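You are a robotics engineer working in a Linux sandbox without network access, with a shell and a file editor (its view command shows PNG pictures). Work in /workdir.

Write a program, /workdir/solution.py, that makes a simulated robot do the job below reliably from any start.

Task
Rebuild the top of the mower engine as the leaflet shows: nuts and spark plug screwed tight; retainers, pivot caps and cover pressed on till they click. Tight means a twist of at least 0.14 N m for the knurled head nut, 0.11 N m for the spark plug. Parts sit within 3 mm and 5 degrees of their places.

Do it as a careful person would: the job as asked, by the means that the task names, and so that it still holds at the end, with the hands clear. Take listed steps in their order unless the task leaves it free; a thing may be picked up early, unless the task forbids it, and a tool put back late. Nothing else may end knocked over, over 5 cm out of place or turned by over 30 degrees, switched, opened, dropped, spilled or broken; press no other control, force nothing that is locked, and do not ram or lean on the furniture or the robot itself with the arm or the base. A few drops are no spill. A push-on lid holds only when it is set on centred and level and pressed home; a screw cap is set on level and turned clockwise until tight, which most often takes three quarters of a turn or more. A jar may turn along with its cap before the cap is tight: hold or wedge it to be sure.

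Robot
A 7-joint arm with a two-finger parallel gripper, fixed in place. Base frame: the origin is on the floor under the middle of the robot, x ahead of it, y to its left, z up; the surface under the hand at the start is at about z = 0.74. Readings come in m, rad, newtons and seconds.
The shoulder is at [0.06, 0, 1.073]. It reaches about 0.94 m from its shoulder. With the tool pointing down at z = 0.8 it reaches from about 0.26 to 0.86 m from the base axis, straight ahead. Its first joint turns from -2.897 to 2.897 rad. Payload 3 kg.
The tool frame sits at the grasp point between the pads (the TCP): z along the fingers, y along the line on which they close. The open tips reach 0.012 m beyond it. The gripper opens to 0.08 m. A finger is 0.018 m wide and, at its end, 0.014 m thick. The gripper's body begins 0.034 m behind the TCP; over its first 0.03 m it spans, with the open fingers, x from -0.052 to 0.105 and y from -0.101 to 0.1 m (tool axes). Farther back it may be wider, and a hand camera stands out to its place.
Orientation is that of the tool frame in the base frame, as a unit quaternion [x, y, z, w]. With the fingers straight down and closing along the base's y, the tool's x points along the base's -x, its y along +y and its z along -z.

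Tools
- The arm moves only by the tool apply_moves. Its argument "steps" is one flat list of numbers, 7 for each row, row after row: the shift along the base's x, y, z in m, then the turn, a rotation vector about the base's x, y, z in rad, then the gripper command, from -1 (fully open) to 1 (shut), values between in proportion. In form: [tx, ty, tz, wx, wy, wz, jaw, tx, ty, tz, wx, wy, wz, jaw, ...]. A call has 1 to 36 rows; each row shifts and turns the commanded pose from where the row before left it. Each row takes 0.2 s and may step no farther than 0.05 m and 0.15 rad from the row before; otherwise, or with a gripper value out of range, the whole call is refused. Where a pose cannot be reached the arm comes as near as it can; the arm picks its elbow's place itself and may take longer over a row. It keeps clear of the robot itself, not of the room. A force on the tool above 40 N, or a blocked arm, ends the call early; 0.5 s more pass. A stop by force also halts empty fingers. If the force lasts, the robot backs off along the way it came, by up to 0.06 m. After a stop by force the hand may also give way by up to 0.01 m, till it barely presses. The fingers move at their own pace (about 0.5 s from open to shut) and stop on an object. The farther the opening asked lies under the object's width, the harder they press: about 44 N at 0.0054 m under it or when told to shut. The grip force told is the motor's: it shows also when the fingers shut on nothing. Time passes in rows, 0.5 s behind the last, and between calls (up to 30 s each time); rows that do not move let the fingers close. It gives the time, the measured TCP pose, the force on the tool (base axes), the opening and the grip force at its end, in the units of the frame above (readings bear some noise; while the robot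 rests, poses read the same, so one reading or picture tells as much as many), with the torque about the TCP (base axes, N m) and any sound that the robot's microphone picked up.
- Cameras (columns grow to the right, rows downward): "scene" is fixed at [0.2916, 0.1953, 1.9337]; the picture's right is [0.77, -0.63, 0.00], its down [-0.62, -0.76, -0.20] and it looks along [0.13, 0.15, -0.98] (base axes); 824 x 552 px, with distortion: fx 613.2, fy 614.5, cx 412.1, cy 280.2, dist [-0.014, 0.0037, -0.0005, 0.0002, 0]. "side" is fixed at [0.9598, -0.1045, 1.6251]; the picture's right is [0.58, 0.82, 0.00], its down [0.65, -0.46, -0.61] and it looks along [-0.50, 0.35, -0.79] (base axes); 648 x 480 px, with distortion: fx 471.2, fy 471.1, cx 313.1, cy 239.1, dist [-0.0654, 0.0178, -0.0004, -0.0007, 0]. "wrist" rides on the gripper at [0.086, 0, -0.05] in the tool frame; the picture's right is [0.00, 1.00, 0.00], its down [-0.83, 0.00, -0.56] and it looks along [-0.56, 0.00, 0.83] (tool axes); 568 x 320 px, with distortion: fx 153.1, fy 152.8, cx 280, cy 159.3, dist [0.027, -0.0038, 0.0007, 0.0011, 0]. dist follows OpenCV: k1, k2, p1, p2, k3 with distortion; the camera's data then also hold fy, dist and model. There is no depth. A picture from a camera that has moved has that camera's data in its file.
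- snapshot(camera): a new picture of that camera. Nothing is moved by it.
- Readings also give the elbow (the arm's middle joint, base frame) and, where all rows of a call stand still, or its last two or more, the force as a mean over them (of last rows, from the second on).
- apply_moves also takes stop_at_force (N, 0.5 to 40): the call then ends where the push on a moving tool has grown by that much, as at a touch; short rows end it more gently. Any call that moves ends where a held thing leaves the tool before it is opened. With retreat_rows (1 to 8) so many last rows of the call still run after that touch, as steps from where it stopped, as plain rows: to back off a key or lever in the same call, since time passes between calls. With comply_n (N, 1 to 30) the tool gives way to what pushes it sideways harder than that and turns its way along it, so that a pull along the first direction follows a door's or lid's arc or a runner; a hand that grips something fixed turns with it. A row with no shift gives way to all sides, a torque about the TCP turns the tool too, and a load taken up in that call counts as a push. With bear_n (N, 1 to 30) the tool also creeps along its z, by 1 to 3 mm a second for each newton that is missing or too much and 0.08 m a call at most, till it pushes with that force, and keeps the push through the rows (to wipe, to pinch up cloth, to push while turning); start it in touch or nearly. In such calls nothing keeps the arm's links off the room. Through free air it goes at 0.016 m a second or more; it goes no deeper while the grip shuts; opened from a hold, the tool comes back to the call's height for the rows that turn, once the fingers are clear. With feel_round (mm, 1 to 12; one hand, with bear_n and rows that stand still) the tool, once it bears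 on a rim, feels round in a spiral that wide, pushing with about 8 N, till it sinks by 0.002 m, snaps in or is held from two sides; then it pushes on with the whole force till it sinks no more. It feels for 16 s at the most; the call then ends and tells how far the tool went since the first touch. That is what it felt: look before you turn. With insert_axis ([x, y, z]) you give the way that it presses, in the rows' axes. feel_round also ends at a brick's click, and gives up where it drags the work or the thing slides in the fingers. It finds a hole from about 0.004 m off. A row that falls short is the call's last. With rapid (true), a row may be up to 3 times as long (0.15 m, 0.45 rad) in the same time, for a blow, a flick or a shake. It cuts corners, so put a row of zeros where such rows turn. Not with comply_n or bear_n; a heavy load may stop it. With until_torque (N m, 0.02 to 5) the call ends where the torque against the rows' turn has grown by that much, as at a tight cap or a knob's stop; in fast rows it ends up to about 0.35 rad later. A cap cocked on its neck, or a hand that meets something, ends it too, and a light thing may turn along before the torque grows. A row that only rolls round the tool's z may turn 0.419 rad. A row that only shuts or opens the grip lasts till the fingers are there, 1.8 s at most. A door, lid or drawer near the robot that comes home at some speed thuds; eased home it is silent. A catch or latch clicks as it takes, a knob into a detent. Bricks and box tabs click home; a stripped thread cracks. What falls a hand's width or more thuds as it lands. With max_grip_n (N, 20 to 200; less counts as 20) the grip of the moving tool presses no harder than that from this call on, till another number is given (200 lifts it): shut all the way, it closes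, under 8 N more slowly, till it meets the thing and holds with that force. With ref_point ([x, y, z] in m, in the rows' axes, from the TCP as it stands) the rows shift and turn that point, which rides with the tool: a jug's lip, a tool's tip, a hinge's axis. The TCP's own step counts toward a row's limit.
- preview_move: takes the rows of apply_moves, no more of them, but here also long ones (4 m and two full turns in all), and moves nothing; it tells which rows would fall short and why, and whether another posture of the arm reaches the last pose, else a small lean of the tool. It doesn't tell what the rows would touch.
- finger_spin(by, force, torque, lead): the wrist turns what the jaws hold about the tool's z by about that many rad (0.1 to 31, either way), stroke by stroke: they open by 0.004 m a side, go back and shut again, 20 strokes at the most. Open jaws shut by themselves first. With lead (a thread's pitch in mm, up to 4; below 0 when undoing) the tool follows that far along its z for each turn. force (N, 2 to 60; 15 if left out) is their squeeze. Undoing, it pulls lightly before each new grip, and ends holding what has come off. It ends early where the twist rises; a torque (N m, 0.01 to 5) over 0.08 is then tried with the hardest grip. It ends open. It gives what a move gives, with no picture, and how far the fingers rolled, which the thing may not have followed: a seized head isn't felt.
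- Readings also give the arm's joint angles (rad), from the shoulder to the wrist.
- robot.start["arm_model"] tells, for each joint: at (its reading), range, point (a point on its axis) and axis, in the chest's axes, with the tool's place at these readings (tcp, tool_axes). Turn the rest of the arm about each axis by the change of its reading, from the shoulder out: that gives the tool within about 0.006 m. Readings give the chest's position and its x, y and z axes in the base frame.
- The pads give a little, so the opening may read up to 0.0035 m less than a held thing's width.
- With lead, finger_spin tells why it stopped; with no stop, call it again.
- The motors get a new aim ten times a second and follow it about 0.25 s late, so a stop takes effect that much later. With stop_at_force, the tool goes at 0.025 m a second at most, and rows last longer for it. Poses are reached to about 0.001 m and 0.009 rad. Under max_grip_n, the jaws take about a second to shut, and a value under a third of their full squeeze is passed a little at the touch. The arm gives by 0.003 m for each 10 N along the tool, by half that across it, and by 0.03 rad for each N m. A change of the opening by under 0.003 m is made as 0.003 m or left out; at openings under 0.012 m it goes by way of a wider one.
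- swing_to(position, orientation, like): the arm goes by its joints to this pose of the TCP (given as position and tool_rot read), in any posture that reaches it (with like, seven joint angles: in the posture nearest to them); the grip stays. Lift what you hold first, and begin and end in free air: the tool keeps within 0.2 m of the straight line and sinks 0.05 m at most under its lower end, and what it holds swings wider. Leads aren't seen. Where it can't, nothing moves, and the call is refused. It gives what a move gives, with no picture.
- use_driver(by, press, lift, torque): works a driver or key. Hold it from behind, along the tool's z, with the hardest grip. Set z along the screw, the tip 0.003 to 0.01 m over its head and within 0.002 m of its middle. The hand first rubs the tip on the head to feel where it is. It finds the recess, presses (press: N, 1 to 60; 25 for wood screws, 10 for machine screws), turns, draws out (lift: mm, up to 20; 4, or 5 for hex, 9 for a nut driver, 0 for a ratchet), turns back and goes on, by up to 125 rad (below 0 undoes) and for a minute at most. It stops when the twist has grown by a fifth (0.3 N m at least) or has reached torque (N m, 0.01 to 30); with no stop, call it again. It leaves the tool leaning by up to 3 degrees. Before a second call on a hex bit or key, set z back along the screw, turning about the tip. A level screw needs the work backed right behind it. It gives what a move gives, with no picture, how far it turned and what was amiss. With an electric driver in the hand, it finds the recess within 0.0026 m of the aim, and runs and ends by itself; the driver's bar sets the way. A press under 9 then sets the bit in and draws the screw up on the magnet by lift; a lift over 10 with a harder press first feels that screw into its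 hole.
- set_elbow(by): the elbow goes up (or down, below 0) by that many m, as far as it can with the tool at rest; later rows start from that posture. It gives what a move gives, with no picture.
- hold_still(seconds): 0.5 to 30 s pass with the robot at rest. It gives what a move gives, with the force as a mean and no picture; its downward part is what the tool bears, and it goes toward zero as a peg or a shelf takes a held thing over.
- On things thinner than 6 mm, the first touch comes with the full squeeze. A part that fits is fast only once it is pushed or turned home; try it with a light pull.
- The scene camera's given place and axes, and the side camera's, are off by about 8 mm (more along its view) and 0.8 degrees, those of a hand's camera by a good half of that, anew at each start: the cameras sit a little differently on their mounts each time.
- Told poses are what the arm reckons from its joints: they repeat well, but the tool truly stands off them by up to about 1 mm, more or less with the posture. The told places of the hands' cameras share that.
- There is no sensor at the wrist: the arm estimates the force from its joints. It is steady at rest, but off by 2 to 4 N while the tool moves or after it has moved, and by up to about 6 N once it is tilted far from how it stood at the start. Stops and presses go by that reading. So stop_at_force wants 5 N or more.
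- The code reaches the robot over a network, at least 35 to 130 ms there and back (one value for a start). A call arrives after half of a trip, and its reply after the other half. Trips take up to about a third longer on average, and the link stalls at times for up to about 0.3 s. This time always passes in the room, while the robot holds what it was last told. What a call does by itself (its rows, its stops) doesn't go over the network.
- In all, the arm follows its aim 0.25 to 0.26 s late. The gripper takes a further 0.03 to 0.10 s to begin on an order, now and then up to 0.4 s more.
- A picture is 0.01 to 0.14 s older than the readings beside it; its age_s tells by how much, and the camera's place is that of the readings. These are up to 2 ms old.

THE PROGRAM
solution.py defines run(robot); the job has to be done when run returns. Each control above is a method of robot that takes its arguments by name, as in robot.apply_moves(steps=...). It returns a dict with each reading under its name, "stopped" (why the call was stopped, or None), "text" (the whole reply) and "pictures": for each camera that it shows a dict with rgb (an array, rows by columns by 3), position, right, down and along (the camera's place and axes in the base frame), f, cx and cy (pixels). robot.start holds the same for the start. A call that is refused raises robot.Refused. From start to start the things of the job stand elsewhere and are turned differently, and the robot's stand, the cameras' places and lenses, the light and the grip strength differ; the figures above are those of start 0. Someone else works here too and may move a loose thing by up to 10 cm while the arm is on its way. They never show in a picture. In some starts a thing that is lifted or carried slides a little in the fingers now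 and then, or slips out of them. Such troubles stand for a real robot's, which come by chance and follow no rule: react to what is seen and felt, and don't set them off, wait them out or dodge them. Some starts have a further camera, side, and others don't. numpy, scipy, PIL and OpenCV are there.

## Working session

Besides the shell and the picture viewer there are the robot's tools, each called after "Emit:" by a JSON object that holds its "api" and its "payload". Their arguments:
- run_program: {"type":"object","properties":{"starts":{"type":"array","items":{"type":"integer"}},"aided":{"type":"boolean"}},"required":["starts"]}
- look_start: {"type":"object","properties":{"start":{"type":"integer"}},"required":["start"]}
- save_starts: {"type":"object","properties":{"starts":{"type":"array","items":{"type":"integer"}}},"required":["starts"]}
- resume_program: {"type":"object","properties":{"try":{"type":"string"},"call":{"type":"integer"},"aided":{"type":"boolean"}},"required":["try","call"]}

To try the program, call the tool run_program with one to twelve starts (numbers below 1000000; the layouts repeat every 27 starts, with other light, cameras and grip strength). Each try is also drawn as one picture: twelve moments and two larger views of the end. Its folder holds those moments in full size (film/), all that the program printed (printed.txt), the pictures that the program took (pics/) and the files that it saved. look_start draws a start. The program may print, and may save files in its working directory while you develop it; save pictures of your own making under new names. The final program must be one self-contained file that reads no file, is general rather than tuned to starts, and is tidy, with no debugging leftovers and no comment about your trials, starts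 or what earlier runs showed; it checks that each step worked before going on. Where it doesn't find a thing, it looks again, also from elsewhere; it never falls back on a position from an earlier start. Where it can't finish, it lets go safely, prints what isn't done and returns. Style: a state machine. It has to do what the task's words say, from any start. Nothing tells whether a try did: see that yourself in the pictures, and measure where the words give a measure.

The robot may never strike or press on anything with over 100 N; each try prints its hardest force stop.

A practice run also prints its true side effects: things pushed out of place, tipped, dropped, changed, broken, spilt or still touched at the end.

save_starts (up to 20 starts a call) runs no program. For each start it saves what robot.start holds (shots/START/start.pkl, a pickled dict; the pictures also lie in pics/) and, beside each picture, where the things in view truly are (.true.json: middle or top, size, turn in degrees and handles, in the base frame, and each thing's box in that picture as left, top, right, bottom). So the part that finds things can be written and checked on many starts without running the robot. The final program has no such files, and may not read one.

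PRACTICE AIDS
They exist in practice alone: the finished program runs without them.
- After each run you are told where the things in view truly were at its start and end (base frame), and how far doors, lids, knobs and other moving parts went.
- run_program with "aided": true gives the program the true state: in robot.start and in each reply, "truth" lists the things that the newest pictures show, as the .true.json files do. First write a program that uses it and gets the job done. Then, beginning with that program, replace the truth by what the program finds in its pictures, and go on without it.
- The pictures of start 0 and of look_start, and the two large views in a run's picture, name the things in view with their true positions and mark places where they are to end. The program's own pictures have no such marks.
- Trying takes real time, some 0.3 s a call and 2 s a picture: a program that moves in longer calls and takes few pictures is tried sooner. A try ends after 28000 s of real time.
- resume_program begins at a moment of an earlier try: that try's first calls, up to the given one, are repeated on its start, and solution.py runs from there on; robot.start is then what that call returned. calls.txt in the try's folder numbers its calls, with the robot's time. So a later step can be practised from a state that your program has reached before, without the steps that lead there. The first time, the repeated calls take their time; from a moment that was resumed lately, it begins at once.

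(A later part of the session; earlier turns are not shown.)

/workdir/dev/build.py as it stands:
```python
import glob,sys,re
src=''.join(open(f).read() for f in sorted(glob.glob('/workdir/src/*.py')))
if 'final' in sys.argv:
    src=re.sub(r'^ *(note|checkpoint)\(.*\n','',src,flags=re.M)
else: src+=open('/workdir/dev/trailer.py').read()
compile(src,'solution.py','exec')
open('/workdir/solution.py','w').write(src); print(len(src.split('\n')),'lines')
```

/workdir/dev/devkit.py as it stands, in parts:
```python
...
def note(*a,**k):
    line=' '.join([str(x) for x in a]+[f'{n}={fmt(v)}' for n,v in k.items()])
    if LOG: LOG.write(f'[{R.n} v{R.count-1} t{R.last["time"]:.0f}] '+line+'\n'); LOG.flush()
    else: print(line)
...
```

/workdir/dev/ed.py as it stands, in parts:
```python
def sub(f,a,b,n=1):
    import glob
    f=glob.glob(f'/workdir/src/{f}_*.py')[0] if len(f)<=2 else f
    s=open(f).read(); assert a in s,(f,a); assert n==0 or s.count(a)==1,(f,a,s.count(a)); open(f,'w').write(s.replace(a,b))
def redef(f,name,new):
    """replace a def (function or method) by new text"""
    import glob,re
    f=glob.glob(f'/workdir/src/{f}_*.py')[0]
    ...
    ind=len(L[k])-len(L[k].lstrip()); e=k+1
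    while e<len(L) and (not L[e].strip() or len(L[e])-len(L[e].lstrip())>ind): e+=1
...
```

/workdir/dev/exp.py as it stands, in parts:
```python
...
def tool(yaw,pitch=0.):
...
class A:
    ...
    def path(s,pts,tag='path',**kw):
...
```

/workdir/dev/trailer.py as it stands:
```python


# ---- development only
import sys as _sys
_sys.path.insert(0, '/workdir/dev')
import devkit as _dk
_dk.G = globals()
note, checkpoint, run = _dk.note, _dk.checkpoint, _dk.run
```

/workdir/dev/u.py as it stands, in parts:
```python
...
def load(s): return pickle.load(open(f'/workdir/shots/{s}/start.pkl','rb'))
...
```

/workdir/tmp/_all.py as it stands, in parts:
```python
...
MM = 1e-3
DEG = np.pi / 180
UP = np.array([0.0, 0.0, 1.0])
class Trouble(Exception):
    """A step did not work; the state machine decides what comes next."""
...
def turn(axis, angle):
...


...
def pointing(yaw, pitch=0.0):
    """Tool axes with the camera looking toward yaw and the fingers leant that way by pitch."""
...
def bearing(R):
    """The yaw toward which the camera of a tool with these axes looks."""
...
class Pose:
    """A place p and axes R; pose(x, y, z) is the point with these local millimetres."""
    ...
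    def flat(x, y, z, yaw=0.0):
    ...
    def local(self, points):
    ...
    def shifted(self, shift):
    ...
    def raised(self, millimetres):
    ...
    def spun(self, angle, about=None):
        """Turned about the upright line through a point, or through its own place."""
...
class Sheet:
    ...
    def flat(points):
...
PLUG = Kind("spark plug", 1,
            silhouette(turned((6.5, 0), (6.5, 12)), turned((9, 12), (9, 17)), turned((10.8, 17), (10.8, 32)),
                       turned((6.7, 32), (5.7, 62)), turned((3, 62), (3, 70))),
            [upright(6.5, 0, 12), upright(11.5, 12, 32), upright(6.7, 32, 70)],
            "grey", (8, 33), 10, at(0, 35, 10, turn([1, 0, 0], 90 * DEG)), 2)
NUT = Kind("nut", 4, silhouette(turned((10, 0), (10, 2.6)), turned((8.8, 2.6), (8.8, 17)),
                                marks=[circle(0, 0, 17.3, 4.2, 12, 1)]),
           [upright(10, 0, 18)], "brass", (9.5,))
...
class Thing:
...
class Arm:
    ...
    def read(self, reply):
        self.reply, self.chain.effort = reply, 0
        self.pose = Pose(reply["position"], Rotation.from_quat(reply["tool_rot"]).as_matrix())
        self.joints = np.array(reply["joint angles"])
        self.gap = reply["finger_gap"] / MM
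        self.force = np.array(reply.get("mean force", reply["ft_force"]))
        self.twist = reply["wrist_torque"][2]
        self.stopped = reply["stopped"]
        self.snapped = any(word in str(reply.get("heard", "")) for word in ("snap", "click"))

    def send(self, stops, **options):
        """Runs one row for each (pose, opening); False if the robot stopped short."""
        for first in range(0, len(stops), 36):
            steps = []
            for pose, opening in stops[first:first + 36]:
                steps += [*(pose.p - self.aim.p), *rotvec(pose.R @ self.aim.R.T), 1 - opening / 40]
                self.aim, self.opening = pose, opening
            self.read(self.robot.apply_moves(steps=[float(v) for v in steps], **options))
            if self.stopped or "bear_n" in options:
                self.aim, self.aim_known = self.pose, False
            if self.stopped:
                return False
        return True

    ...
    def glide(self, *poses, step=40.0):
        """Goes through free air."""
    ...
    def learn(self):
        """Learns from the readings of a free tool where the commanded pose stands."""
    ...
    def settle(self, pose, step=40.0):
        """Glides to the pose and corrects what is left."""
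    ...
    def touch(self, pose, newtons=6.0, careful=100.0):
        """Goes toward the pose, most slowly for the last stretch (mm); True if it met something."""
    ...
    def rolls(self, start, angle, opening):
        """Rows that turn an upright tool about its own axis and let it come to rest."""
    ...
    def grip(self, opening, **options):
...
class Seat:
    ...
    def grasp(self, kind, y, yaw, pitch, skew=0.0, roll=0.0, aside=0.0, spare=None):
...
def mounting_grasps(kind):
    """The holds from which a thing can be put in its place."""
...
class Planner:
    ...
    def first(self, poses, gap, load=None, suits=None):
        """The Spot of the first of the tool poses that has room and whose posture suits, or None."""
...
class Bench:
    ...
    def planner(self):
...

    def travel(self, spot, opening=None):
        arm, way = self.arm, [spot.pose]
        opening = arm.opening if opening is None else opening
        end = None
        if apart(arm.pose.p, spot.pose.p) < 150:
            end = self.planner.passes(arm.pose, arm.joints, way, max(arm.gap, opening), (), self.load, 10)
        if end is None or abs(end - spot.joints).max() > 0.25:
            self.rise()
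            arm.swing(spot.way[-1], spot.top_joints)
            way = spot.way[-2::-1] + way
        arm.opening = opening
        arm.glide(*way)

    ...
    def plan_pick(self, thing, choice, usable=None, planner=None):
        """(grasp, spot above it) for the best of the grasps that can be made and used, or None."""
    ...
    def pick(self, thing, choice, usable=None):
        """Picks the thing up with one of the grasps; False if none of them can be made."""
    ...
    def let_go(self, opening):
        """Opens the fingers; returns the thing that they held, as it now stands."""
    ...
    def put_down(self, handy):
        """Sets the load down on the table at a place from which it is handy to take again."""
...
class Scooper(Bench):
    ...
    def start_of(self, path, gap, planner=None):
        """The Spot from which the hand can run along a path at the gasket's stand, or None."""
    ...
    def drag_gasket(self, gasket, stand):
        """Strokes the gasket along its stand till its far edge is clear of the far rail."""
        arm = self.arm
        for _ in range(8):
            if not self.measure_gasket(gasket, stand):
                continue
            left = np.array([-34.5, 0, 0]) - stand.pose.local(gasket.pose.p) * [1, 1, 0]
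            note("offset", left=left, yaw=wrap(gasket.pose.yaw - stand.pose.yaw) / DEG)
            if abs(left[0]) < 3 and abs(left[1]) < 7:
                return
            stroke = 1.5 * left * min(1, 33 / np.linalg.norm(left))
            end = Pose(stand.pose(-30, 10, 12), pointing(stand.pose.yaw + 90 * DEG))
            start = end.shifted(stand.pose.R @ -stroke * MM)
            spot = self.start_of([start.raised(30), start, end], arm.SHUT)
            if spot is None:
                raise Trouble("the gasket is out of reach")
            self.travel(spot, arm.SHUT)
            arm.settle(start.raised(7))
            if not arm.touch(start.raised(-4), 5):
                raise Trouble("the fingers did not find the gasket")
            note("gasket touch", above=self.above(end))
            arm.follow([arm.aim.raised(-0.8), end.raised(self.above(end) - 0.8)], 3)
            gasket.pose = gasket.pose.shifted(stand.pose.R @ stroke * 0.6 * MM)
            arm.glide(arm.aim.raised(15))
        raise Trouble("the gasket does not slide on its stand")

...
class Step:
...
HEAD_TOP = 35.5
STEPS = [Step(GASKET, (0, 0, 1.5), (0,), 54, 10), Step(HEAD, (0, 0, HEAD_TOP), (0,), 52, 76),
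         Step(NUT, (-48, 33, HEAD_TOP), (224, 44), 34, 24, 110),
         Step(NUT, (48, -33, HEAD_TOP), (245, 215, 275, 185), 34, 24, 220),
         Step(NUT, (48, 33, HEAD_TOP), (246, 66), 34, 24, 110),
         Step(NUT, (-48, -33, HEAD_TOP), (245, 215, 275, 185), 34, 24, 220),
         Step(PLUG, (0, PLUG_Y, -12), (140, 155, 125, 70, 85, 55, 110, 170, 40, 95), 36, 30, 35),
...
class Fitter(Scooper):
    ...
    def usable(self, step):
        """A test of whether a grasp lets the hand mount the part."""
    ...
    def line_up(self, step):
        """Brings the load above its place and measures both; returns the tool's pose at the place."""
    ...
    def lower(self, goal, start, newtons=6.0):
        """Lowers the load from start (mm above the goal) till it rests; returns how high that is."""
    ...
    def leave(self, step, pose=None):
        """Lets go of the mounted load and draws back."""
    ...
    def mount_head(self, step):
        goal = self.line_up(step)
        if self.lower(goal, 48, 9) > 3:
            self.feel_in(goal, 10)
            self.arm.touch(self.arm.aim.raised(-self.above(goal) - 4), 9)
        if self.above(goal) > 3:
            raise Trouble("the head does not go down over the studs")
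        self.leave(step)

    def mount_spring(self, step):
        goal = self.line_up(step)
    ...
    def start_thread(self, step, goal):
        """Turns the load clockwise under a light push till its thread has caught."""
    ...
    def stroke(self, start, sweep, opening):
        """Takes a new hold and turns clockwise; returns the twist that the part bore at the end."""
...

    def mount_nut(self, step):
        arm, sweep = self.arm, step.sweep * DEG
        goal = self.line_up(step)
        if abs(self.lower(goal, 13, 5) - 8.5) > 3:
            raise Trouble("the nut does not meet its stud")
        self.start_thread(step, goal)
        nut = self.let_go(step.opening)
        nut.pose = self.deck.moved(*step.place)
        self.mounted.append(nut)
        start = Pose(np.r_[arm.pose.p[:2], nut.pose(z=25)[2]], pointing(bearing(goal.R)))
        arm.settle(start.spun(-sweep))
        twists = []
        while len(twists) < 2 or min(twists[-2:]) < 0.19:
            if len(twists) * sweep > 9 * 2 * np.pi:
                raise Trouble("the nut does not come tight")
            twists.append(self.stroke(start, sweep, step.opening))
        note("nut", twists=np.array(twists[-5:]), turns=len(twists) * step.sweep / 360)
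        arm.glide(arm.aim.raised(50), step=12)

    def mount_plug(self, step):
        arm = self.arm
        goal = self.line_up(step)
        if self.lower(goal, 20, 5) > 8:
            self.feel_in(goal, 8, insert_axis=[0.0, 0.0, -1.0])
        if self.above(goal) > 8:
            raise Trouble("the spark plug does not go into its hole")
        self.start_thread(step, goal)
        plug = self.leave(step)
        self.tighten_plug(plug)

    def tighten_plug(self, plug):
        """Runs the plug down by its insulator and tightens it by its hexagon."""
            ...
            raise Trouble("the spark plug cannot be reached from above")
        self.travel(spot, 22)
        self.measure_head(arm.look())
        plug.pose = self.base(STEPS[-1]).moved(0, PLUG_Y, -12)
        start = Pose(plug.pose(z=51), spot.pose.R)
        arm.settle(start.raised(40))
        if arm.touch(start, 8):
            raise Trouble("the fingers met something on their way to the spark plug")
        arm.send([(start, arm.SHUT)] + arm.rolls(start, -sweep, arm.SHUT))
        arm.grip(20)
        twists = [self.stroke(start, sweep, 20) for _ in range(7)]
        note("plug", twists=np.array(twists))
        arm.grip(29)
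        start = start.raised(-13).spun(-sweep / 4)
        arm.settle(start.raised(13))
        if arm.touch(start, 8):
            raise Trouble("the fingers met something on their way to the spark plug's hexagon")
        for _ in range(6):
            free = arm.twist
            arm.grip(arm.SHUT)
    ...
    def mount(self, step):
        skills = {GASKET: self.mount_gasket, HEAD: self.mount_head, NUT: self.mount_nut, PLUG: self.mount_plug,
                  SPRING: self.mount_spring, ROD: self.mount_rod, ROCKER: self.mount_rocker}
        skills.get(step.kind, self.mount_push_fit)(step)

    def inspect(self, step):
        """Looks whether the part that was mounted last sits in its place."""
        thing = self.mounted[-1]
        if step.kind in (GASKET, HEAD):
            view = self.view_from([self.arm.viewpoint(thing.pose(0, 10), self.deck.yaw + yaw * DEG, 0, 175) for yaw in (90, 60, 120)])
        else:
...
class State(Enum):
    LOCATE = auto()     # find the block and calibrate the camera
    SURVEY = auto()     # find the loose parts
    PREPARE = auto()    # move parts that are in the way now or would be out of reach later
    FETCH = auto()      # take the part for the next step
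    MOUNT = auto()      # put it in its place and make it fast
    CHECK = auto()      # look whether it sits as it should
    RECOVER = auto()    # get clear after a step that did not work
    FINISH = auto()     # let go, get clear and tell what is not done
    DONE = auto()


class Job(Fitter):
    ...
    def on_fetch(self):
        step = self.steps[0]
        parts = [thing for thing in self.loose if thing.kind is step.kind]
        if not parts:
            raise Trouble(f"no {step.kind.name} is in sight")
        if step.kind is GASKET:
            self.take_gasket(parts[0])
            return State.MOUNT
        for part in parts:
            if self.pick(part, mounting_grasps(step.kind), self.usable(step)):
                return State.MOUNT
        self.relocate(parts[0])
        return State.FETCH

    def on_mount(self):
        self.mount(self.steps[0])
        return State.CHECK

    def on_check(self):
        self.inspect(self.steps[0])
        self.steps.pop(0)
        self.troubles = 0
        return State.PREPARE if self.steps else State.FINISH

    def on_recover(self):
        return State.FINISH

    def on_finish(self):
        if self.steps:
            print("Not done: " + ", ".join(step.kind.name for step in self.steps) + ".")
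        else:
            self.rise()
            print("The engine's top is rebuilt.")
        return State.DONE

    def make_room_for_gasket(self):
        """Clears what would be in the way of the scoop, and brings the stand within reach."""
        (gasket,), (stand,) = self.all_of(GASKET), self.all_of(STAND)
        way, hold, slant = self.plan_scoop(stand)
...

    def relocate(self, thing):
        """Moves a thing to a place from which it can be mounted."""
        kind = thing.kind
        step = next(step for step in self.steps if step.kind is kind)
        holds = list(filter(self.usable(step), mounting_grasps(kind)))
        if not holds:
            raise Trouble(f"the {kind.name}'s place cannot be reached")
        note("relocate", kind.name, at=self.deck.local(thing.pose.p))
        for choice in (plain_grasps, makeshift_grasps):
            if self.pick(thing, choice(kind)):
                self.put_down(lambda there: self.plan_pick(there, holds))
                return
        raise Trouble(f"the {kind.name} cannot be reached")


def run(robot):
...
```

```bash
cd /workdir; cat > tmp/e.py <<'E'
import sys; sys.path.insert(0,'/workdir/dev')
from ed import *
sub('ik','''            end = Pose(stand.pose(-30, 10, 12), pointing(stand.pose.yaw + 90 * DEG))
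            start = end.shifted(stand.pose.R @ -stroke * MM)
            spot = self.start_of([start.raised(30), start, end], arm.SHUT)
            if spot is None:
                raise Trouble("the gasket is out of reach")
''','''            for yaw in (90, 60, 120, 30, 150, 0, 180):
                end = Pose(stand.pose(-30, 10, 12), pointing(stand.pose.yaw + yaw * DEG))
                start = end.shifted(stand.pose.R @ -stroke * MM)
                spot = self.start_of([start.raised(30), start, end], arm.SHUT)
                if spot:
                    break
            else:
                raise Trouble("the gasket is out of reach")
''')
sub('j','Step(NUT, (-48, 33, HEAD_TOP), (224, 44), 34, 24, 110)','Step(NUT, (-48, 33, HEAD_TOP), (218, 38), 34, 24, 98)')
sub('j','Step(NUT, (48, 33, HEAD_TOP), (246, 66), 34, 24, 110)','Step(NUT, (48, 33, HEAD_TOP), (240, 60), 34, 24, 98)')
redef('j','stroke','''
    def strokes(self, start, sweep, opening):
        """Turns a part clockwise, hold after hold, and yields the twist that it bore at each end."""
        arm = self.arm
        while True:
            if not arm.send(arm.rolls(start.spun(-sweep), sweep, opening)):
                raise Trouble("the fingers met something while screwing")
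            arm.learn()
            for rows in ([(start, arm.SHUT)], arm.rolls(start, -sweep, arm.SHUT)):
                if not arm.send(rows) or arm.gap < 8:
                    raise Trouble("the fingers lost their hold while screwing")
                across = arm.pose.R[:, 1] * [1, 1, 0]
                start = start.shifted(across * (across @ (arm.pose.p - start.p)) / 2)
            gripping = arm.twist
            arm.grip(opening)
            yield gripping - arm.twist

    def come_down_on(self, tool, opening):
        """Brings the open fingers round a mounted part, unless they are there."""
        arm = self.arm
        if np.linalg.norm(arm.pose.p - tool.p) > 10 * MM:
            spot = self.planner.first([tool.raised(45)], opening)
            if spot is None:
                raise Trouble("a part on the engine cannot be reached from above")
            self.travel(spot, opening)
            arm.settle(tool.raised(28))
            if arm.touch(tool, 8):
                raise Trouble("the fingers met something on their way down to the engine")
        arm.settle(tool)
''')
redef('j','mount_nut','''
    def mount_nut(self, step):
        goal = self.line_up(step)
        if abs(self.lower(goal, 13, 5) - 8.5) > 3:
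            raise Trouble("the nut does not meet its stud")
        self.start_thread(step, goal)
        self.let_go(step.opening)
        self.mounted.append(Thing(NUT, Pose(self.deck(*step.place), turn(UP, bearing(goal.R)))))

    def fasten_nut(self, step, nut):
        arm, sweep, twists = self.arm, step.sweep * DEG, [0.0]
        start = Pose(nut.pose(z=25), pointing(nut.pose.yaw))
        self.come_down_on(start.spun(-sweep), step.opening)
        for twist in itertools.islice(self.strokes(start, sweep, step.opening), int(9 * 360 / step.sweep)):
            twists.append(twist)
            if min(twists[-2:]) > 0.19:
                note("nut", twists=np.array(twists[-7:]), turns=len(twists) * step.sweep / 360, at=start.local(arm.pose.p))
                arm.glide(arm.aim.raised(50), step=12)
                return
        note("nut", twists=np.array(twists))
        raise Trouble("the nut does not come tight")
''')
sub('j','''        plug = self.leave(step)
        self.tighten_plug(plug)

    def tighten_plug(self, plug):''','''        self.leave(step)

    def fasten_plug(self, step, plug):''')
sub('j','''        arm.send([(start, arm.SHUT)] + arm.rolls(start, -sweep, arm.SHUT))
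        arm.grip(20)
        twists = [self.stroke(start, sweep, 20) for _ in range(7)]
''','''        arm.send(arm.rolls(start, -sweep, 20))
        twists = list(itertools.islice(self.strokes(start, sweep, 20), 8))
''')
sub('j','''        skills.get(step.kind, self.mount_push_fit)(step)
''','''        skills.get(step.kind, self.mount_push_fit)(step)

    def fasten(self, step):
        skills = {NUT: self.fasten_nut, PLUG: self.fasten_plug}
        if step.kind in skills:
            skills[step.kind](step, self.mounted[-1])
''')
sub('k','''    MOUNT = auto()      # put it in its place and make it fast
''','''    MOUNT = auto()      # put it in its place
    FASTEN = auto()     # screw it tight
''')
sub('k','''        self.mount(self.steps[0])
        return State.CHECK
''','''        self.mount(self.steps[0])
        return State.FASTEN

    def on_fasten(self):
        self.fasten(self.steps[0])
        return State.CHECK
''')
redef('k','on_recover','''
    def on_recover(self):
        step = self.steps[0]
        self.get_clear()
        if self.deck is None:
            return State.LOCATE
        if self.load:
            if self.load.kind is step.kind and self.troubles % 3 and self.usable(step)(self.grasp):
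                return State.MOUNT
            self.set_aside()
        if len(self.mounted) + len(self.steps) > len(STEPS):
            return State.FASTEN
        return State.PREPARE if self.table and self.troubles % 2 else State.SURVEY
''')
redef('k','relocate','''
    def relocate(self, thing):
        """Moves a thing to a place from which it can be mounted."""
        note("relocate", thing.kind.name, at=self.deck.local(thing.pose.p))
        if not any(self.pick(thing, choice(thing.kind)) for choice in (plain_grasps, makeshift_grasps)):
            raise Trouble(f"the {thing.kind.name} cannot be reached")
        self.set_aside()

    def set_aside(self):
        """Puts the load down at a place from which it can be mounted."""
        kind = self.load.kind
        step = next(step for step in self.steps if step.kind is kind)
        holds = list(filter(self.usable(step), mounting_grasps(kind)))
        self.put_down(lambda there: not holds or self.plan_pick(there, holds))
''')
sub('i','''    def travel(self, spot''','''    def get_clear(self):
        """Takes stock of what the hand holds after a trouble, and backs it out."""
        arm = self.arm
        if self.load and (arm.dropped or arm.gap < self.grasp.width / 3):
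            kind, patch = self.load.kind, Thing(self.load.kind, arm.pose @ self.load.pose).patch
            self.loose.append(Thing(kind, Pose.flat(*patch.p[:2], self.level, patch.yaw) @ kind.rest))
            self.load = self.grasp = None
        if not self.load and arm.opening < arm.gap + 4:
            arm.grip(arm.gap + 8)
        arm.touch(arm.pose.shifted(-45 * MM * (UP * -1 if self.load else arm.pose.R[:, 2])), 20, 0)

    def travel(self, spot''')
sub('i','''arm.touch(arm.pose.shifted(-45 * MM * (UP * -1 if self.load else arm.pose.R[:, 2])), 20, 0)''','''back = UP if self.load else -arm.pose.R[:, 2]
        arm.touch(arm.pose.shifted(45 * MM * back), 20, 0)''')
sub('g','''        self.stopped = reply["stopped"]
''','''        self.stopped = reply["stopped"]
        self.dropped = "left the tool" in str(self.stopped)
''')
E
python tmp/e.py; python dev/build.py; grep -n "call\|calls" runs/046_start6/calls.txt | head -3; ls runs/046_start6/ck
```

```text
2223 lines
0001_LOCATE.pkl
0021_SURVEY.pkl
0045_PREPARE.pkl
0062_FETCH.pkl
0093_MOUNT.pkl
0103_CHECK.pkl
0107_FETCH.pkl
0107_PREPARE.pkl
0118_MOUNT.pkl
0128_CHECK.pkl
0130_FETCH.pkl
0130_PREPARE.pkl
0139_MOUNT.pkl
0187_FINISH.pkl
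0187_RECOVER.pkl
```

Emit:
{"api": "run_program", "payload": {"starts": [3,0,2,6]}}

```text
start 3: the program ran to its end; ended at 1836 s after 1095 calls; force stops 0; side effects: none; picture: runs/047_start3/film.png
truly, at the start (base frame, m): copper head gasket middle [0.325, 0.631, 0.755], turned -38.0 degrees; cylinder head middle [0.169, 0.53, 0.78], turned 110.0 degrees; push rod middle [0.677, 0.316, 0.808], turned -46.0 degrees; valve spring middle [0.6, 0.103, 0.75], turned 57.0 degrees; rocker arm middle [0.244, 0.834, 0.745], turned 172.0 degrees; push rod middle [0.712, 0.277, 0.808], turned -46.0 degrees; valve spring middle [0.673, 0.481, 0.75], turned -108.0 degrees; rocker arm middle [0.407, 0.706, 0.745], turned 1.0 degrees; knurled head nut middle [0.539, 0.266, 0.749], turned -26.0 degrees; knurled head nut middle [0.514, 0.223, 0.749], turned 132.0 degrees; knurled head nut middle [0.703, -0.018, 0.749], turned 86.0 degrees; knurled head nut middle [0.553, 0.21, 0.749], turned 41.0 degrees; spark plug middle [0.45, 0.205, 0.75], turned -124.0 degrees; spring retainer middle [0.557, 0.576, 0.744], turned 118.0 degrees; spring retainer middle [0.755, 0.442, 0.744], turned 97.0 degrees; red pivot cap middle [0.589, 0.148, 0.748], turned 51.0 degrees
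truly, at the end (base frame, m): copper head gasket middle [0.457, 0.459, 0.901], turned -45.0 degrees; cylinder head middle [0.457, 0.458, 0.942], turned -45.0 degrees; push rod middle [0.677, 0.316, 0.808], turned -46.0 degrees; valve spring middle [0.6, 0.103, 0.75], turned 57.0 degrees; rocker arm middle [0.244, 0.834, 0.745], turned 172.0 degrees; push rod middle [0.712, 0.277, 0.808], turned -46.0 degrees; valve spring middle [0.673, 0.481, 0.75], turned -108.0 degrees; rocker arm middle [0.407, 0.706, 0.745], turned 1.0 degrees; knurled head nut middle [0.44, 0.508, 0.944], turned 29.0 degrees; knurled head nut middle [0.514, 0.223, 0.749], turned 132.0 degrees; knurled head nut middle [0.703, -0.018, 0.749], turned 86.0 degrees; knurled head nut middle [0.461, 0.393, 0.944], turned -155.0 degrees; spark plug middle [0.45, 0.205, 0.75], turned -124.0 degrees; spring retainer middle [0.69, 0.13, 0.744], turned -79.0 degrees; spring retainer middle [0.755, 0.442, 0.744], turned 97.0 degrees; red pivot cap middle [0.589, 0.148, 0.748], turned 51.0 degrees
Trouble: the nut does not come tight.
Trouble: the nut does not come tight.
Trouble: the nut does not come tight.
Trouble: the nut does not come tight.
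Trouble: the nut does not come tight.
Trouble: the nut does not come tight.
Trouble: the nut does not come tight.
Trouble: the nut does not come tight.
Trouble: the nut does not come tight.
Not done: nut, nut, nut, spark plug, spring, spring, retainer, retainer, push rod, push rod, rocker, rocker, pivot cap, pivot cap, cover.

start 0: the program ran to its end; ended at 535 s after 279 calls; force stops 4, the hardest at 49 N; side effects: eng nut1 is still touched; picture: runs/047_start0/film.png
truly, at the start (base frame, m): copper head gasket middle [0.352, 0.639, 0.755], turned -45.0 degrees; cylinder head middle [0.282, 0.479, 0.78], turned 61.0 degrees; push rod middle [0.792, 0.309, 0.808], turned -55.0 degrees; valve spring middle [0.792, 0.112, 0.75], turned -63.0 degrees; rocker arm middle [0.493, 0.662, 0.745], turned -95.0 degrees; push rod middle [0.821, 0.265, 0.808], turned -55.0 degrees; valve spring middle [0.622, 0.263, 0.75], turned -72.0 degrees; rocker arm middle [0.112, 0.561, 0.745], turned -97.0 degrees; knurled head nut middle [0.645, 0.06, 0.749], turned 83.0 degrees; knurled head nut middle [0.571, 0.204, 0.749], turned 74.0 degrees; knurled head nut middle [0.703, 0.12, 0.749], turned -41.0 degrees; knurled head nut middle [0.389, 0.279, 0.749], turned 146.0 degrees; spark plug middle [0.472, 0.281, 0.75], turned -160.0 degrees; spring retainer middle [0.594, 0.497, 0.744], turned -80.0 degrees; spring retainer middle [0.773, 0.195, 0.744], turned 91.0 degrees; red pivot cap middle [0.69, 0.368, 0.748], turned 101.0 degrees
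truly, at the end (base frame, m): copper head gasket middle [0.493, 0.423, 0.901], turned -45.0 degrees; cylinder head middle [0.493, 0.422, 0.942], turned -46.0 degrees; push rod middle [0.792, 0.309, 0.808], turned -55.0 degrees; valve spring middle [0.792, 0.112, 0.75], turned -63.0 degrees; rocker arm middle [0.493, 0.662, 0.745], turned -95.0 degrees; push rod middle [0.821, 0.265, 0.808], turned -55.0 degrees; valve spring middle [0.622, 0.263, 0.75], turned -72.0 degrees; rocker arm middle [0.112, 0.561, 0.745], turned -97.0 degrees; knurled head nut middle [0.645, 0.06, 0.749], turned 83.0 degrees; knurled head nut middle [0.475, 0.473, 0.97], turned 151.0 degrees; knurled head nut middle [0.246, 0.494, 0.749], turned 29.0 degrees; knurled head nut middle [0.475, 0.472, 0.952], turned -71.0 degrees; spark plug middle [0.472, 0.281, 0.75], turned -160.0 degrees; spring retainer middle [0.728, -0.025, 0.744], turned 66.0 degrees; spring retainer middle [0.773, 0.195, 0.744], turned 91.0 degrees; red pivot cap middle [0.69, 0.368, 0.748], turned 101.0 degrees
Trouble: the nut does not meet its stud.
Trouble: the arm was stopped on its way.
Trouble: the arm was stopped on its way.
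Trouble: the arm was stopped on its way.
Trouble: the arm was stopped on its way.
Trouble: the arm was stopped on its way.
Not done: nut, nut, nut, nut, spark plug, spring, spring, retainer, retainer, push rod, push rod, rocker, rocker, pivot cap, pivot cap, cover.

start 2: the program ran to its end; ended at 1642 s after 1064 calls; force stops 0; side effects: none; picture: runs/047_start2/film.png
truly, at the start (base frame, m): copper head gasket middle [0.754, 0.218, 0.755], turned -101.0 degrees; cylinder head middle [0.573, 0.184, 0.78], turned 51.0 degrees; push rod middle [0.855, -0.284, 0.808], turned -111.0 degrees; valve spring middle [0.747, -0.151, 0.75], turned 159.0 degrees; rocker arm middle [0.782, 0.427, 0.745], turned 1.0 degrees; push rod middle [0.835, -0.333, 0.808], turned -111.0 degrees; valve spring middle [0.545, -0.155, 0.75], turned -154.0 degrees; rocker arm middle [0.634, 0.499, 0.745], turned 131.0 degrees; knurled head nut middle [0.578, -0.387, 0.749], turned 160.0 degrees; knurled head nut middle [0.549, 0.014, 0.749], turned -110.0 degrees; knurled head nut middle [0.585, -0.343, 0.749], turned 153.0 degrees; knurled head nut middle [0.678, -0.248, 0.749], turned 52.0 degrees; spark plug middle [0.627, -0.147, 0.75], turned -75.0 degrees; spring retainer middle [0.677, -0.349, 0.744], turned 23.0 degrees; spring retainer middle [0.524, -0.359, 0.744], turned 109.0 degrees; red pivot cap middle [0.541, -0.267, 0.748], turned -44.0 degrees
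truly, at the end (base frame, m): copper head gasket middle [0.698, 0.001, 0.901], turned -90.0 degrees; cylinder head middle [0.698, 0.001, 0.942], turned -90.0 degrees; push rod middle [0.855, -0.284, 0.808], turned -111.0 degrees; valve spring middle [0.747, -0.151, 0.75], turned 159.0 degrees; rocker arm middle [0.782, 0.427, 0.745], turned 1.0 degrees; push rod middle [0.835, -0.333, 0.808], turned -111.0 degrees; valve spring middle [0.545, -0.155, 0.75], turned -154.0 degrees; rocker arm middle [0.634, 0.499, 0.745], turned 131.0 degrees; knurled head nut middle [0.578, -0.387, 0.749], turned 160.0 degrees; knurled head nut middle [0.72, 0.048, 0.944], turned -4.0 degrees; knurled head nut middle [0.585, -0.343, 0.749], turned 153.0 degrees; knurled head nut middle [0.678, -0.248, 0.749], turned 52.0 degrees; spark plug middle [0.627, -0.147, 0.75], turned -75.0 degrees; spring retainer middle [0.677, -0.349, 0.744], turned 23.0 degrees; spring retainer middle [0.524, -0.359, 0.744], turned 109.0 degrees; red pivot cap middle [0.541, -0.267, 0.748], turned -44.0 degrees
Trouble: the spark plug cannot be reached.
Trouble: the spark plug cannot be reached.
Trouble: the nut does not come tight.
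Trouble: the nut does not come tight.
Trouble: the nut does not come tight.
Trouble: the nut does not come tight.
Trouble: the nut does not come tight.
Trouble: the nut does not come tight.
Not done: nut, nut, nut, nut, spark plug, spring, spring, retainer, retainer, push rod, push rod, rocker, rocker, pivot cap, pivot cap, cover.

start 6: the program ran to its end; ended at 1576 s after 1002 calls; force stops 0; side effects: none; picture: runs/047_start6/film.png
truly, at the start (base frame, m): copper head gasket middle [0.329, 0.614, 0.755], turned -34.0 degrees; cylinder head middle [0.197, 0.425, 0.78], turned -32.0 degrees; push rod middle [0.647, 0.196, 0.808], turned -44.0 degrees; valve spring middle [0.435, 0.099, 0.75], turned -81.0 degrees; rocker arm middle [0.155, 0.689, 0.745], turned -90.0 degrees; push rod middle [0.684, 0.158, 0.808], turned -44.0 degrees; valve spring middle [0.548, 0.044, 0.75], turned 44.0 degrees; rocker arm middle [0.277, 0.733, 0.745], turned 162.0 degrees; knurled head nut middle [0.502, 0.188, 0.749], turned 104.0 degrees; knurled head nut middle [0.406, 0.135, 0.749], turned 35.0 degrees; knurled head nut middle [0.722, 0.443, 0.749], turned -24.0 degrees; knurled head nut middle [0.369, 0.223, 0.749], turned -122.0 degrees; spark plug middle [0.72, -0.004, 0.75], turned 170.0 degrees; spring retainer middle [0.606, -0.013, 0.744], turned -123.0 degrees; spring retainer middle [0.765, 0.109, 0.744], turned 137.0 degrees; red pivot cap middle [0.575, 0.384, 0.748], turned -142.0 degrees
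truly, at the end (base frame, m): copper head gasket middle [0.422, 0.352, 0.901], turned -45.0 degrees; cylinder head middle [0.423, 0.352, 0.942], turned -45.0 degrees; push rod middle [0.647, 0.196, 0.808], turned -44.0 degrees; valve spring middle [0.435, 0.099, 0.75], turned -81.0 degrees; rocker arm middle [0.555, 0.484, 0.745], turned 105.0 degrees; push rod middle [0.684, 0.158, 0.808], turned -44.0 degrees; valve spring middle [0.548, 0.044, 0.75], turned 44.0 degrees; rocker arm middle [0.277, 0.733, 0.745], turned 162.0 degrees; knurled head nut middle [0.502, 0.188, 0.749], turned 104.0 degrees; knurled head nut middle [0.406, 0.135, 0.749], turned 35.0 degrees; knurled head nut middle [0.404, 0.402, 0.944], turned -177.0 degrees; knurled head nut middle [0.369, 0.223, 0.749], turned -122.0 degrees; spark plug middle [0.72, -0.004, 0.75], turned 170.0 degrees; spring retainer middle [0.606, -0.013, 0.744], turned -123.0 degrees; spring retainer middle [0.765, 0.109, 0.744], turned 137.0 degrees; red pivot cap middle [0.575, 0.384, 0.748], turned -142.0 degrees
Trouble: the nut does not come tight.
Trouble: the nut does not come tight.
Trouble: the nut does not come tight.
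Trouble: the nut does not come tight.
Trouble: the nut does not come tight.
Trouble: the nut does not come tight.
Not done: nut, nut, nut, nut, spark plug, spring, spring, retainer, retainer, push rod, push rod, rocker, rocker, pivot cap, pivot cap, cover.
```

```bash
cd /workdir; for s in 3 6 2; do echo "--- $s"; grep -n "nut twists" runs/047_start$s/notes.txt | head -4 | cut -c1-260; done; echo; cut -c1-200 runs/047_start0/notes.txt | grep -v "== CHECK\|== FASTEN"; grep -n -B2 -A12 "relocate spark" runs/047_start2/notes.txt | head -40| cut -c1-200
```

```text
--- 3
53:[303 v28 t513] nut twists=(0.00,-0.01,0.04,0.00,0.03,-0.01,-0.02,-0.02,0.01,-0.02,0.00,-0.02,-0.02,-0.02,0.05,-0.02,-0.02,-0.08,-0.01,0.00,-0.03,-0.09,-0.16,-0.15,-0.05,-0.01,0.05,0.10,-0.03,0.04,-0.11,-0.18,-0.08,-0.03)
56:[445 v28 t715] nut twists=(0.00,0.06,0.07,-0.08,-0.03,0.08,-0.09,-0.02,0.11,0.04,0.10,-0.02,-0.14,-0.18,-0.17,-0.07,0.12,0.02,0.03,-0.13,0.01,0.00,-0.02,0.07,0.06,-0.02,-0.06,-0.07,0.13,-0.04,0.04,0.03,-0.02,0.02)
59:[585 v28 t914] nut twists=(0.00,0.11,0.12,0.07,0.04,0.05,-0.02,0.09,0.11,-0.08,0.04,-0.01,0.01,-0.04,0.17,0.10,-0.09,0.11,0.02,0.06,0.12,0.17,-0.06,0.05,-0.05,-0.03,0.03,0.02,0.18,-0.13,-0.01,0.18,0.15,0.17)
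62:[691 v28 t1063] nut twists=(0.03,-0.04,-0.08,0.23,0.13,0.21,0.23) turns=6.8 at=(0.86,0.10,0.10)
--- 6
52:[296 v27 t515] nut twists=(0.00,0.00,-0.06,-0.12,-0.04,-0.01,0.04,0.03,-0.01,0.07,0.06,0.03,-0.03,-0.07,0.02,0.03,-0.13,-0.02,-0.01,-0.01,-0.01,-0.04,0.06,0.05,0.09,-0.01,0.20,0.19,0.08,0.03,0.08,0.17,-0.07,0.14)
55:[438 v27 t729] nut twists=(0.00,-0.08,0.12,-0.02,-0.02,0.08,-0.05,0.12,0.09,-0.01,-0.11,0.04,0.12,0.02,0.01,-0.06,0.03,-0.02,0.08,0.08,-0.03,0.02,-0.03,0.01,0.07,-0.13,-0.03,0.04,-0.17,-0.09,-0.07,0.08,0.04,-0.02)
58:[580 v27 t940] nut twists=(0.00,0.04,-0.06,0.00,-0.08,0.00,0.00,0.03,-0.16,-0.01,-0.07,-0.13,-0.02,-0.02,0.01,-0.10,-0.07,0.02,-0.04,-0.15,-0.08,-0.09,-0.02,-0.06,-0.02,-0.09,-0.21,-0.05,-0.14,-0.09,-0.18,-0.12,-0.11,-0.26)
61:[721 v27 t1153] nut twists=(0.00,-0.05,-0.21,-0.09,-0.05,-0.05,-0.14,-0.09,-0.05,-0.12,-0.03,-0.23,-0.15,-0.12,-0.29,-0.03,-0.11,-0.22,-0.23,-0.10,-0.18,-0.28,-0.19,-0.04,-0.15,-0.08,-0.12,-0.03,-0.11,-0.15,-0.26,-0.22,-0.24,-0.31)
--- 2
65:[362 v35 t641] nut twists=(0.00,-0.01,-0.02,0.02,-0.03,-0.03,0.10,-0.17,-0.02,-0.02,-0.03,-0.02,-0.02,0.01,-0.04,-0.01,0.00,-0.01,-0.08,0.00,0.01,0.01,-0.01,0.05,-0.21,-0.04,-0.02,-0.22,-0.14,-0.17,-0.21,-0.11,-0.18,-0.20)
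68:[502 v35 t842] nut twists=(0.00,0.00,-0.11,-0.08,-0.12,-0.15,-0.04,-0.12,-0.17,-0.23,-0.21,-0.07,-0.16,-0.16,-0.24,-0.20,-0.05,-0.25,-0.09,-0.10,-0.09,-0.14,-0.19,-0.14,-0.04,-0.11,-0.20,-0.22,-0.15,-0.09,-0.27,-0.16,-0.17,-0.14)
71:[644 v35 t1045] nut twists=(0.00,-0.06,-0.15,-0.03,-0.16,-0.05,-0.17,-0.17,-0.09,-0.14,-0.12,-0.23,-0.22,-0.13,-0.05,-0.10,-0.16,-0.17,-0.07,-0.10,-0.18,-0.16,-0.10,-0.06,-0.17,-0.20,-0.12,-0.06,-0.10,-0.06,-0.09,-0.13,-0.10,-0.09)
74:[784 v35 t1243] nut twists=(0.00,-0.31,-0.19,-0.15,-0.10,-0.07,-0.21,-0.22,-0.09,-0.11,-0.18,-0.01,-0.18,-0.16,-0.23,-0.01,-0.05,-0.08,-0.18,-0.04,-0.08,-0.19,-0.02,-0.12,-0.19,-0.19,-0.16,-0.06,-0.17,-0.14,-0.07,-0.13,-0.05,-0.15)

[1 v0 t0] == LOCATE gasket cpu=0.01 wall=0.47
[15 v6 t26] calibrate match=0.90 mount=(-6.3,0.99,4.8,-2.7,-0.52,-7.8) z=899.6
[18 v6 t33] deck touch above=0.75 z=900.3
[18 v6 t33] calibrate match=0.90 mount=(-6.4,1.40,4.1,-2.3,0.00,-8.6) z=900.3
[19 v6 t35] == SURVEY gasket cpu=1.12 wall=11.2
[43 v13 t70] == PREPARE gasket cpu=14.8 wall=46.7
[43 v13 t70] relocate cover at=(-470.7,80.5,-160.0)
[43 v13 t70] slow cpu=13.5 effort=20
[47 v14 t93] sight cover match=0.91 seen=1.00 share=0.79 moved=1.39
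[54 v14 t103] grip cover gap=17.2 force=44.4 miss=(-0.00,0.00,-0.50) cost=15.0
[64 v14 t121] == FETCH gasket cpu=15.5 wall=66.0
[69 v16 t128] sight gasket match=0.88 seen=1.00 share=0.74 moved=0.43
[69 v16 t128] offset left=(-34.5,0.00,0.00) yaw=0.00
[72 v16 t133] gasket touch above=0.10
[76 v17 t140] measure gasket match=0.89 seen=1.00 at=(-3.4,1.10,1.00) turn=(-0.13,-0.06,0.70)
[76 v17 t140] measure gasket's stand match=0.97 seen=0.33 at=(-7.9,-0.93,0.00) turn=(0.00,0.00,0.00)
[76 v17 t140] offset left=(-9.2,-2.0,0.00) yaw=0.70
[79 v17 t145] gasket touch above=0.30
[83 v18 t150] measure gasket match=0.91 seen=1.00 at=(-2.8,0.53,0.16) turn=(-0.10,-0.04,-0.60)
[83 v18 t150] measure gasket's stand match=0.83 seen=0.62 at=(-0.09,-0.55,0.00) turn=(0.00,0.00,0.19)
[83 v18 t150] offset left=(1.79,-1.37,0.00) yaw=-0.09
[90 v19 t166] leaning slant=15.0 match=0.86 seen=0.97 edge=(5.5,38.3,8.9) turn=(-0.71,46.7,1.23) foot=(46.3,8.8,-9.1)
[92 v19 t169] pinch gap=0.30
[93 v19 t171] == MOUNT gasket cpu=17.2 wall=86.6
[103 v21 t191] inspect gasket match=0.68 seen=1.00 at=(-0.73,0.69,0.00) yaw=0.52 share=0.66
[103 v21 t191] == PREPARE head cpu=17.5 wall=95.3
[103 v21 t191] relocate retainer at=(20.0,132.5,-160.0)
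[107 v22 t202] sight retainer match=0.74 seen=1.00 share=0.67 moved=2.5
[109 v23 t204] sight retainer match=0.77 seen=1.00 share=0.66 moved=0.10
[115 v23 t212] grip retainer gap=18.2 force=43.6 miss=(0.48,0.00,0.26) cost=9.0
[123 v23 t230] == FETCH head cpu=19.9 wall=114.6
[127 v24 t239] sight head match=0.80 seen=1.00 share=0.73 moved=1.10
[133 v24 t248] grip head gap=59.7 force=44.1 miss=(0.25,0.00,-0.10) cost=0.00
[134 v24 t250] == MOUNT head cpu=20.2 wall=121.0
[138 v25 t262] load head match=0.55 seen=0.72 shift=(0.18,0.33,-0.00)
[140 v25 t265] lower above=40.9 off=0.62 force=(1.10,-0.80,-5.8)
[141 v25 t285] feel above=-0.10 off=(-1.37,-0.24,0.10) clicked=0
[146 v26 t295] inspect head match=0.59 seen=1.00 at=(0.28,-0.20,0.00) yaw=0.54 share=0.71
[146 v26 t295] head match=0.57 seen=1.00 at=(0.21,-0.24,35.8) yaw=-1.09
[146 v26 t295] == PREPARE nut cpu=20.5 wall=151.3
[146 v26 t295] == FETCH nut cpu=20.5 wall=151.3
[150 v27 t301] sight nut match=0.81 seen=1.00 share=0.88 moved=1.69
[154 v27 t307] grip nut gap=16.8 force=44.1 miss=(0.11,0.00,-0.30) cost=0.00
[155 v27 t309] == MOUNT nut cpu=20.8 wall=156.4
[159 v28 t318] load nut match=0.27 seen=0.58 shift=(2.5,0.14,0.00)
[163 v28 t323] lower above=13.7 off=0.43 force=(0.80,1.40,1.70)
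[163 v28 t323] == RECOVER nut cpu=20.9 wall=163.3
[164 v28 t324] == MOUNT nut cpu=20.9 wall=164.0
[165 v28 t325] !! {'stopped': 'stopped in row 3: the held thing left the tool; the commanded pose is now the measured one', 'stopped in row 3': 'the held thing left the tool; the commanded pose is now
[165 v28 t325] == RECOVER nut cpu=21.0 wall=164.4
[167 v28 t329] == SURVEY nut cpu=21.0 wall=165.3
[191 v35 t365] slow cpu=8.7 effort=5
[223 v44 t428] == PREPARE nut cpu=44.5 wall=219.1
[223 v44 t428] == FETCH nut cpu=44.5 wall=219.1
[223 v44 t428] slow cpu=13.7 effort=13
[227 v45 t451] sight nut match=0.86 seen=1.00 share=0.89 moved=1.10
[233 v45 t460] grip nut gap=16.8 force=44.8 miss=(-0.19,-0.00,0.20) cost=0.00
[234 v45 t461] == MOUNT nut cpu=44.8 wall=226.8
[238 v46 t470] load nut match=0.74 seen=0.59 shift=(0.62,0.18,0.00)
[240 v46 t472] !! {'stopped': 'stopped in row 2: the force on the tool passed its limit at 49 N (the readings are from after the stop); the commanded pose is now the measured one', 'stopped in row 2':
[240 v46 t472] == RECOVER nut cpu=44.9 wall=233.0
[250 v46 t492] == PREPARE nut cpu=45.1 wall=241.8
[250 v46 t492] == FETCH nut cpu=45.1 wall=241.8
[254 v47 t500] sight nut match=1.00 seen=1.00 share=0.92 moved=0.98
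[260 v47 t509] grip nut gap=16.2 force=44.2 miss=(-0.06,-0.00,0.70) cost=0.00
[261 v47 t510] == MOUNT nut cpu=45.3 wall=247.4
[265 v48 t517] load nut match=0.81 seen=0.55 shift=(-0.57,0.34,-0.00)
[267 v48 t520] !! {'stopped': 'stopped in row 2: the force on the tool passed its limit at 40 N (the readings are from after the stop); the commanded pose is now the measured one', 'stopped in row 2':
[267 v48 t520] == RECOVER nut cpu=45.5 wall=253.9
[268 v48 t523] == MOUNT nut cpu=45.5 wall=258.1
[270 v49 t524] load nut match=0.35 seen=0.53 shift=(-2.9,0.23,-0.00)
[273 v49 t527] !! {'stopped': 'stopped in row 2: the force on the tool passed its limit at 49 N (the readings are from after the stop); the commanded pose is now the measured one', 'stopped in row 2':
[273 v49 t527] == RECOVER nut cpu=45.6 wall=262.0
[274 v49 t530] == MOUNT nut cpu=45.7 wall=263.8
[276 v50 t532] load nut match=0.40 seen=0.53 shift=(-3.4,0.98,-0.00)
[279 v50 t535] !! {'stopped': 'stopped in row 2: the force on the tool passed its limit at 47 N (the readings are from after the stop); the commanded pose is now the measured one', 'stopped in row 2':
[279 v50 t535] == FINISH nut cpu=45.7 wall=267.3
34-[138 v23 t258] == PREPARE head cpu=18.9 wall=127.8
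35-[148 v23 t276] rail gap=9.0
36:[151 v23 t283] relocate spark plug at=(146.9,-59.4,-150.0)
37-[151 v23 t283] == RECOVER head cpu=26.9 wall=143.4
38-[151 v23 t283] slow cpu=7.9 effort=20
39-[153 v23 t295] == PREPARE head cpu=26.9 wall=145.6
40:[153 v23 t295] relocate spark plug at=(146.9,-59.4,-150.0)
41-[153 v23 t295] == RECOVER head cpu=35.0 wall=154.1
42-[153 v23 t295] slow cpu=8.2 effort=20
43-[155 v23 t307] == SURVEY head cpu=35.0 wall=156.2
44-[181 v30 t351] == PREPARE head cpu=45.3 wall=180.6
45-[181 v30 t351] == FETCH head cpu=46.8 wall=182.1
46-[181 v30 t351] slow cpu=11.4 effort=87
47-[185 v31 t373] sight head match=0.79 seen=1.00 share=0.71 moved=2.7
48-[191 v31 t382] grip head gap=60.0 force=34.7 miss=(-0.08,0.00,-0.30) cost=0.00
49-[192 v31 t383] == MOUNT head cpu=47.2 wall=190.6
50-[196 v32 t392] load head match=0.59 seen=0.73 shift=(-0.95,0.56,0.00)
51-[200 v32 t401] lower above=-0.20 off=0.47 force=(-1.50,0.20,-5.7)
52-[202 v32 t404] == FASTEN head cpu=47.4 wall=200.2
```

```bash
cd /workdir; awk '$1>=235 && $1<=262' runs/047_start6/trace.txt | cut -c1-170 | sed 's/apply_moves//'
```

```text
235  n6  t424.0 p[0.4046, 0.4014, 0.9607] F[-1.0, -1.8, 2.3] T[0.19, -0.19, 0.08] g0.0163 42.9 q[0.48, 0.098, 0.384, 2.262, -0.052, 0.791, -0.419] 
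236  n1  t425.1 p[0.4046, 0.4014, 0.9607] F[-0.8, -1.8, 2.3] T[0.21, -0.17, 0.09] g0.0244 0.0 q[0.48, 0.098, 0.384, 2.262, -0.052, 0.791, -0.419] 
237  n6  t426.9 p[0.4047, 0.4011, 0.9609] F[0.8, 0.1, 0.6] T[-0.01, 0.0, 0.11] g0.0244 0.0 q[0.382, 0.103, 0.482, 2.26, -0.068, 0.794, -2.124] 
238  n1  t428.2 p[0.4048, 0.4016, 0.9609] F[0.5, -0.3, 1.2] T[0.04, 0.0, 0.06] g0.0155 43.4 q[0.382, 0.103, 0.482, 2.26, -0.068, 0.792, -2.112] 
239  n6  t430.0 p[0.4047, 0.4014, 0.9606] F[2.3, -0.9, 1.4] T[0.08, 0.27, -0.01] g0.0155 43.1 q[0.471, 0.099, 0.393, 2.264, -0.049, 0.789, -0.419] 
240  n1  t431.3 p[0.4047, 0.4014, 0.9606] F[2.3, -0.6, 1.4] T[0.07, 0.25, 0.0] g0.0237 0.0 q[0.471, 0.099, 0.393, 2.264, -0.049, 0.789, -0.419] 
241  n6  t433.1 p[0.4049, 0.4013, 0.961] F[0.0, 0.3, 2.1] T[-0.1, -0.13, -0.03] g0.0237 0.0 q[0.497, 0.096, 0.365, 2.265, -0.04, 0.785, -2.136] 
242  n1  t434.4 p[0.4047, 0.4016, 0.9612] F[-0.6, 0.8, 2.9] T[0.0, -0.06, 0.01] g0.0155 42.7 q[0.499, 0.099, 0.365, 2.258, -0.052, 0.798, -2.124] 
243  n6  t436.3 p[0.4047, 0.4016, 0.9608] F[0.1, -0.7, 0.3] T[0.08, 0.01, 0.04] g0.0155 42.9 q[0.572, 0.098, 0.29, 2.258, -0.038, 0.796, -0.426] 
244  n1  t437.3 p[0.4047, 0.4016, 0.9608] F[0.4, -1.0, 0.4] T[0.11, 0.03, 0.05] g0.0237 0.0 q[0.572, 0.098, 0.29, 2.258, -0.038, 0.796, -0.426] 
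245  n6  t439.1 p[0.4045, 0.4016, 0.9608] F[-0.8, -1.6, 3.0] T[0.09, -0.12, 0.01] g0.0237 0.1 q[0.473, 0.099, 0.391, 2.26, -0.054, 0.792, -2.131] 
246  n1  t440.0 p[0.4045, 0.4016, 0.9607] F[-0.8, -1.8, 2.9] T[0.09, -0.13, 0.03] g0.0163 42.8 q[0.473, 0.099, 0.391, 2.262, -0.054, 0.792, -2.129] 
247  n6  t442.5 p[0.4047, 0.4016, 0.9605] F[0.6, 0.1, -0.2] T[0.02, -0.02, -0.01] g0.0159 43.0 q[0.55, 0.096, 0.314, 2.264, -0.042, 0.787, -0.426] 
248  n1  t444.6 p[0.4049, 0.4019, 0.9612] F[0.9, 0.4, 1.5] T[-0.03, 0.09, 0.03] g0.0241 0.0 q[0.55, 0.096, 0.314, 2.26, -0.042, 0.789, -0.428] 
249  n6  t446.4 p[0.4047, 0.4017, 0.9612] F[-0.3, -0.6, 1.2] T[-0.01, -0.11, -0.02] g0.0241 0.1 q[0.452, 0.099, 0.412, 2.262, -0.059, 0.791, -2.122] 
250  n1  t447.7 p[0.4048, 0.4015, 0.9612] F[-0.4, -1.5, 1.1] T[-0.01, -0.12, -0.02] g0.0166 43.0 q[0.452, 0.099, 0.412, 2.262, -0.059, 0.791, -2.122] 
251  n6  t449.6 p[0.4046, 0.4015, 0.9611] F[-0.4, 1.7, 2.0] T[-0.2, -0.22, 0.22] g0.0155 42.7 q[0.531, 0.094, 0.333, 2.264, -0.044, 0.787, -0.428] 
252  n1  t450.6 p[0.4046, 0.4016, 0.9611] F[0.2, 1.4, 1.8] T[-0.11, -0.09, 0.16] g0.0237 0.1 q[0.531, 0.096, 0.333, 2.264, -0.044, 0.787, -0.424] 
253  n6  t452.4 p[0.4044, 0.4018, 0.9611] F[-0.9, -0.4, 0.3] T[0.06, -0.18, 0.08] g0.0237 0.0 q[0.435, 0.099, 0.431, 2.262, -0.061, 0.791, -2.124] 
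254  n1  t453.3 p[0.4042, 0.4016, 0.9612] F[-3.8, -1.8, 0.8] T[0.23, -0.17, 0.01] g0.0159 43.0 q[0.435, 0.099, 0.431, 2.262, -0.061, 0.792, -2.121] 
255  n6  t455.1 p[0.4044, 0.4014, 0.9611] F[0.1, -2.1, 1.9] T[0.27, 0.11, 0.07] g0.0155 43.0 q[0.515, 0.094, 0.349, 2.265, -0.045, 0.785, -0.426] 
256  n1  t456.1 p[0.4045, 0.4015, 0.9611] F[0.7, -1.9, 1.7] T[0.22, 0.0, 0.02] g0.0237 0.0 q[0.515, 0.094, 0.349, 2.265, -0.045, 0.785, -0.426] 
257  n6  t457.9 p[0.4044, 0.4015, 0.9611] F[-0.1, -0.3, 0.9] T[-0.04, 0.01, -0.07] g0.0237 0.1 q[0.419, 0.101, 0.447, 2.262, -0.061, 0.791, -2.124] 
258  n1  t459.0 p[0.4044, 0.4015, 0.9611] F[-0.3, -0.1, 0.8] T[-0.14, 0.0, -0.12] g0.0159 43.4 q[0.419, 0.099, 0.445, 2.262, -0.059, 0.791, -2.121] 
259  n6  t460.8 p[0.4045, 0.4016, 0.9609] F[-1.0, 0.9, 2.0] T[-0.1, -0.19, 0.23] g0.0155 43.3 q[0.503, 0.096, 0.361, 2.265, -0.049, 0.785, -0.422] 
260  n1  t461.9 p[0.4045, 0.4015, 0.9609] F[-0.9, -0.6, 2.4] T[-0.02, -0.14, 0.14] g0.0237 0.1 q[0.503, 0.096, 0.361, 2.265, -0.051, 0.785, -0.417] 
261  n6  t463.7 p[0.4044, 0.4018, 0.961] F[1.6, -1.1, 2.0] T[0.05, 0.11, -0.01] g0.0237 0.1 q[0.405, 0.101, 0.459, 2.264, -0.063, 0.787, -2.119] 
262  n1  t464.5 p[0.4043, 0.4016, 0.961] F[1.6, -1.8, 1.8] T[0.17, 0.18, -0.07] g0.0159 42.9 q[0.405, 0.101, 0.459, 2.264, -0.063, 0.789, -2.115] 
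```

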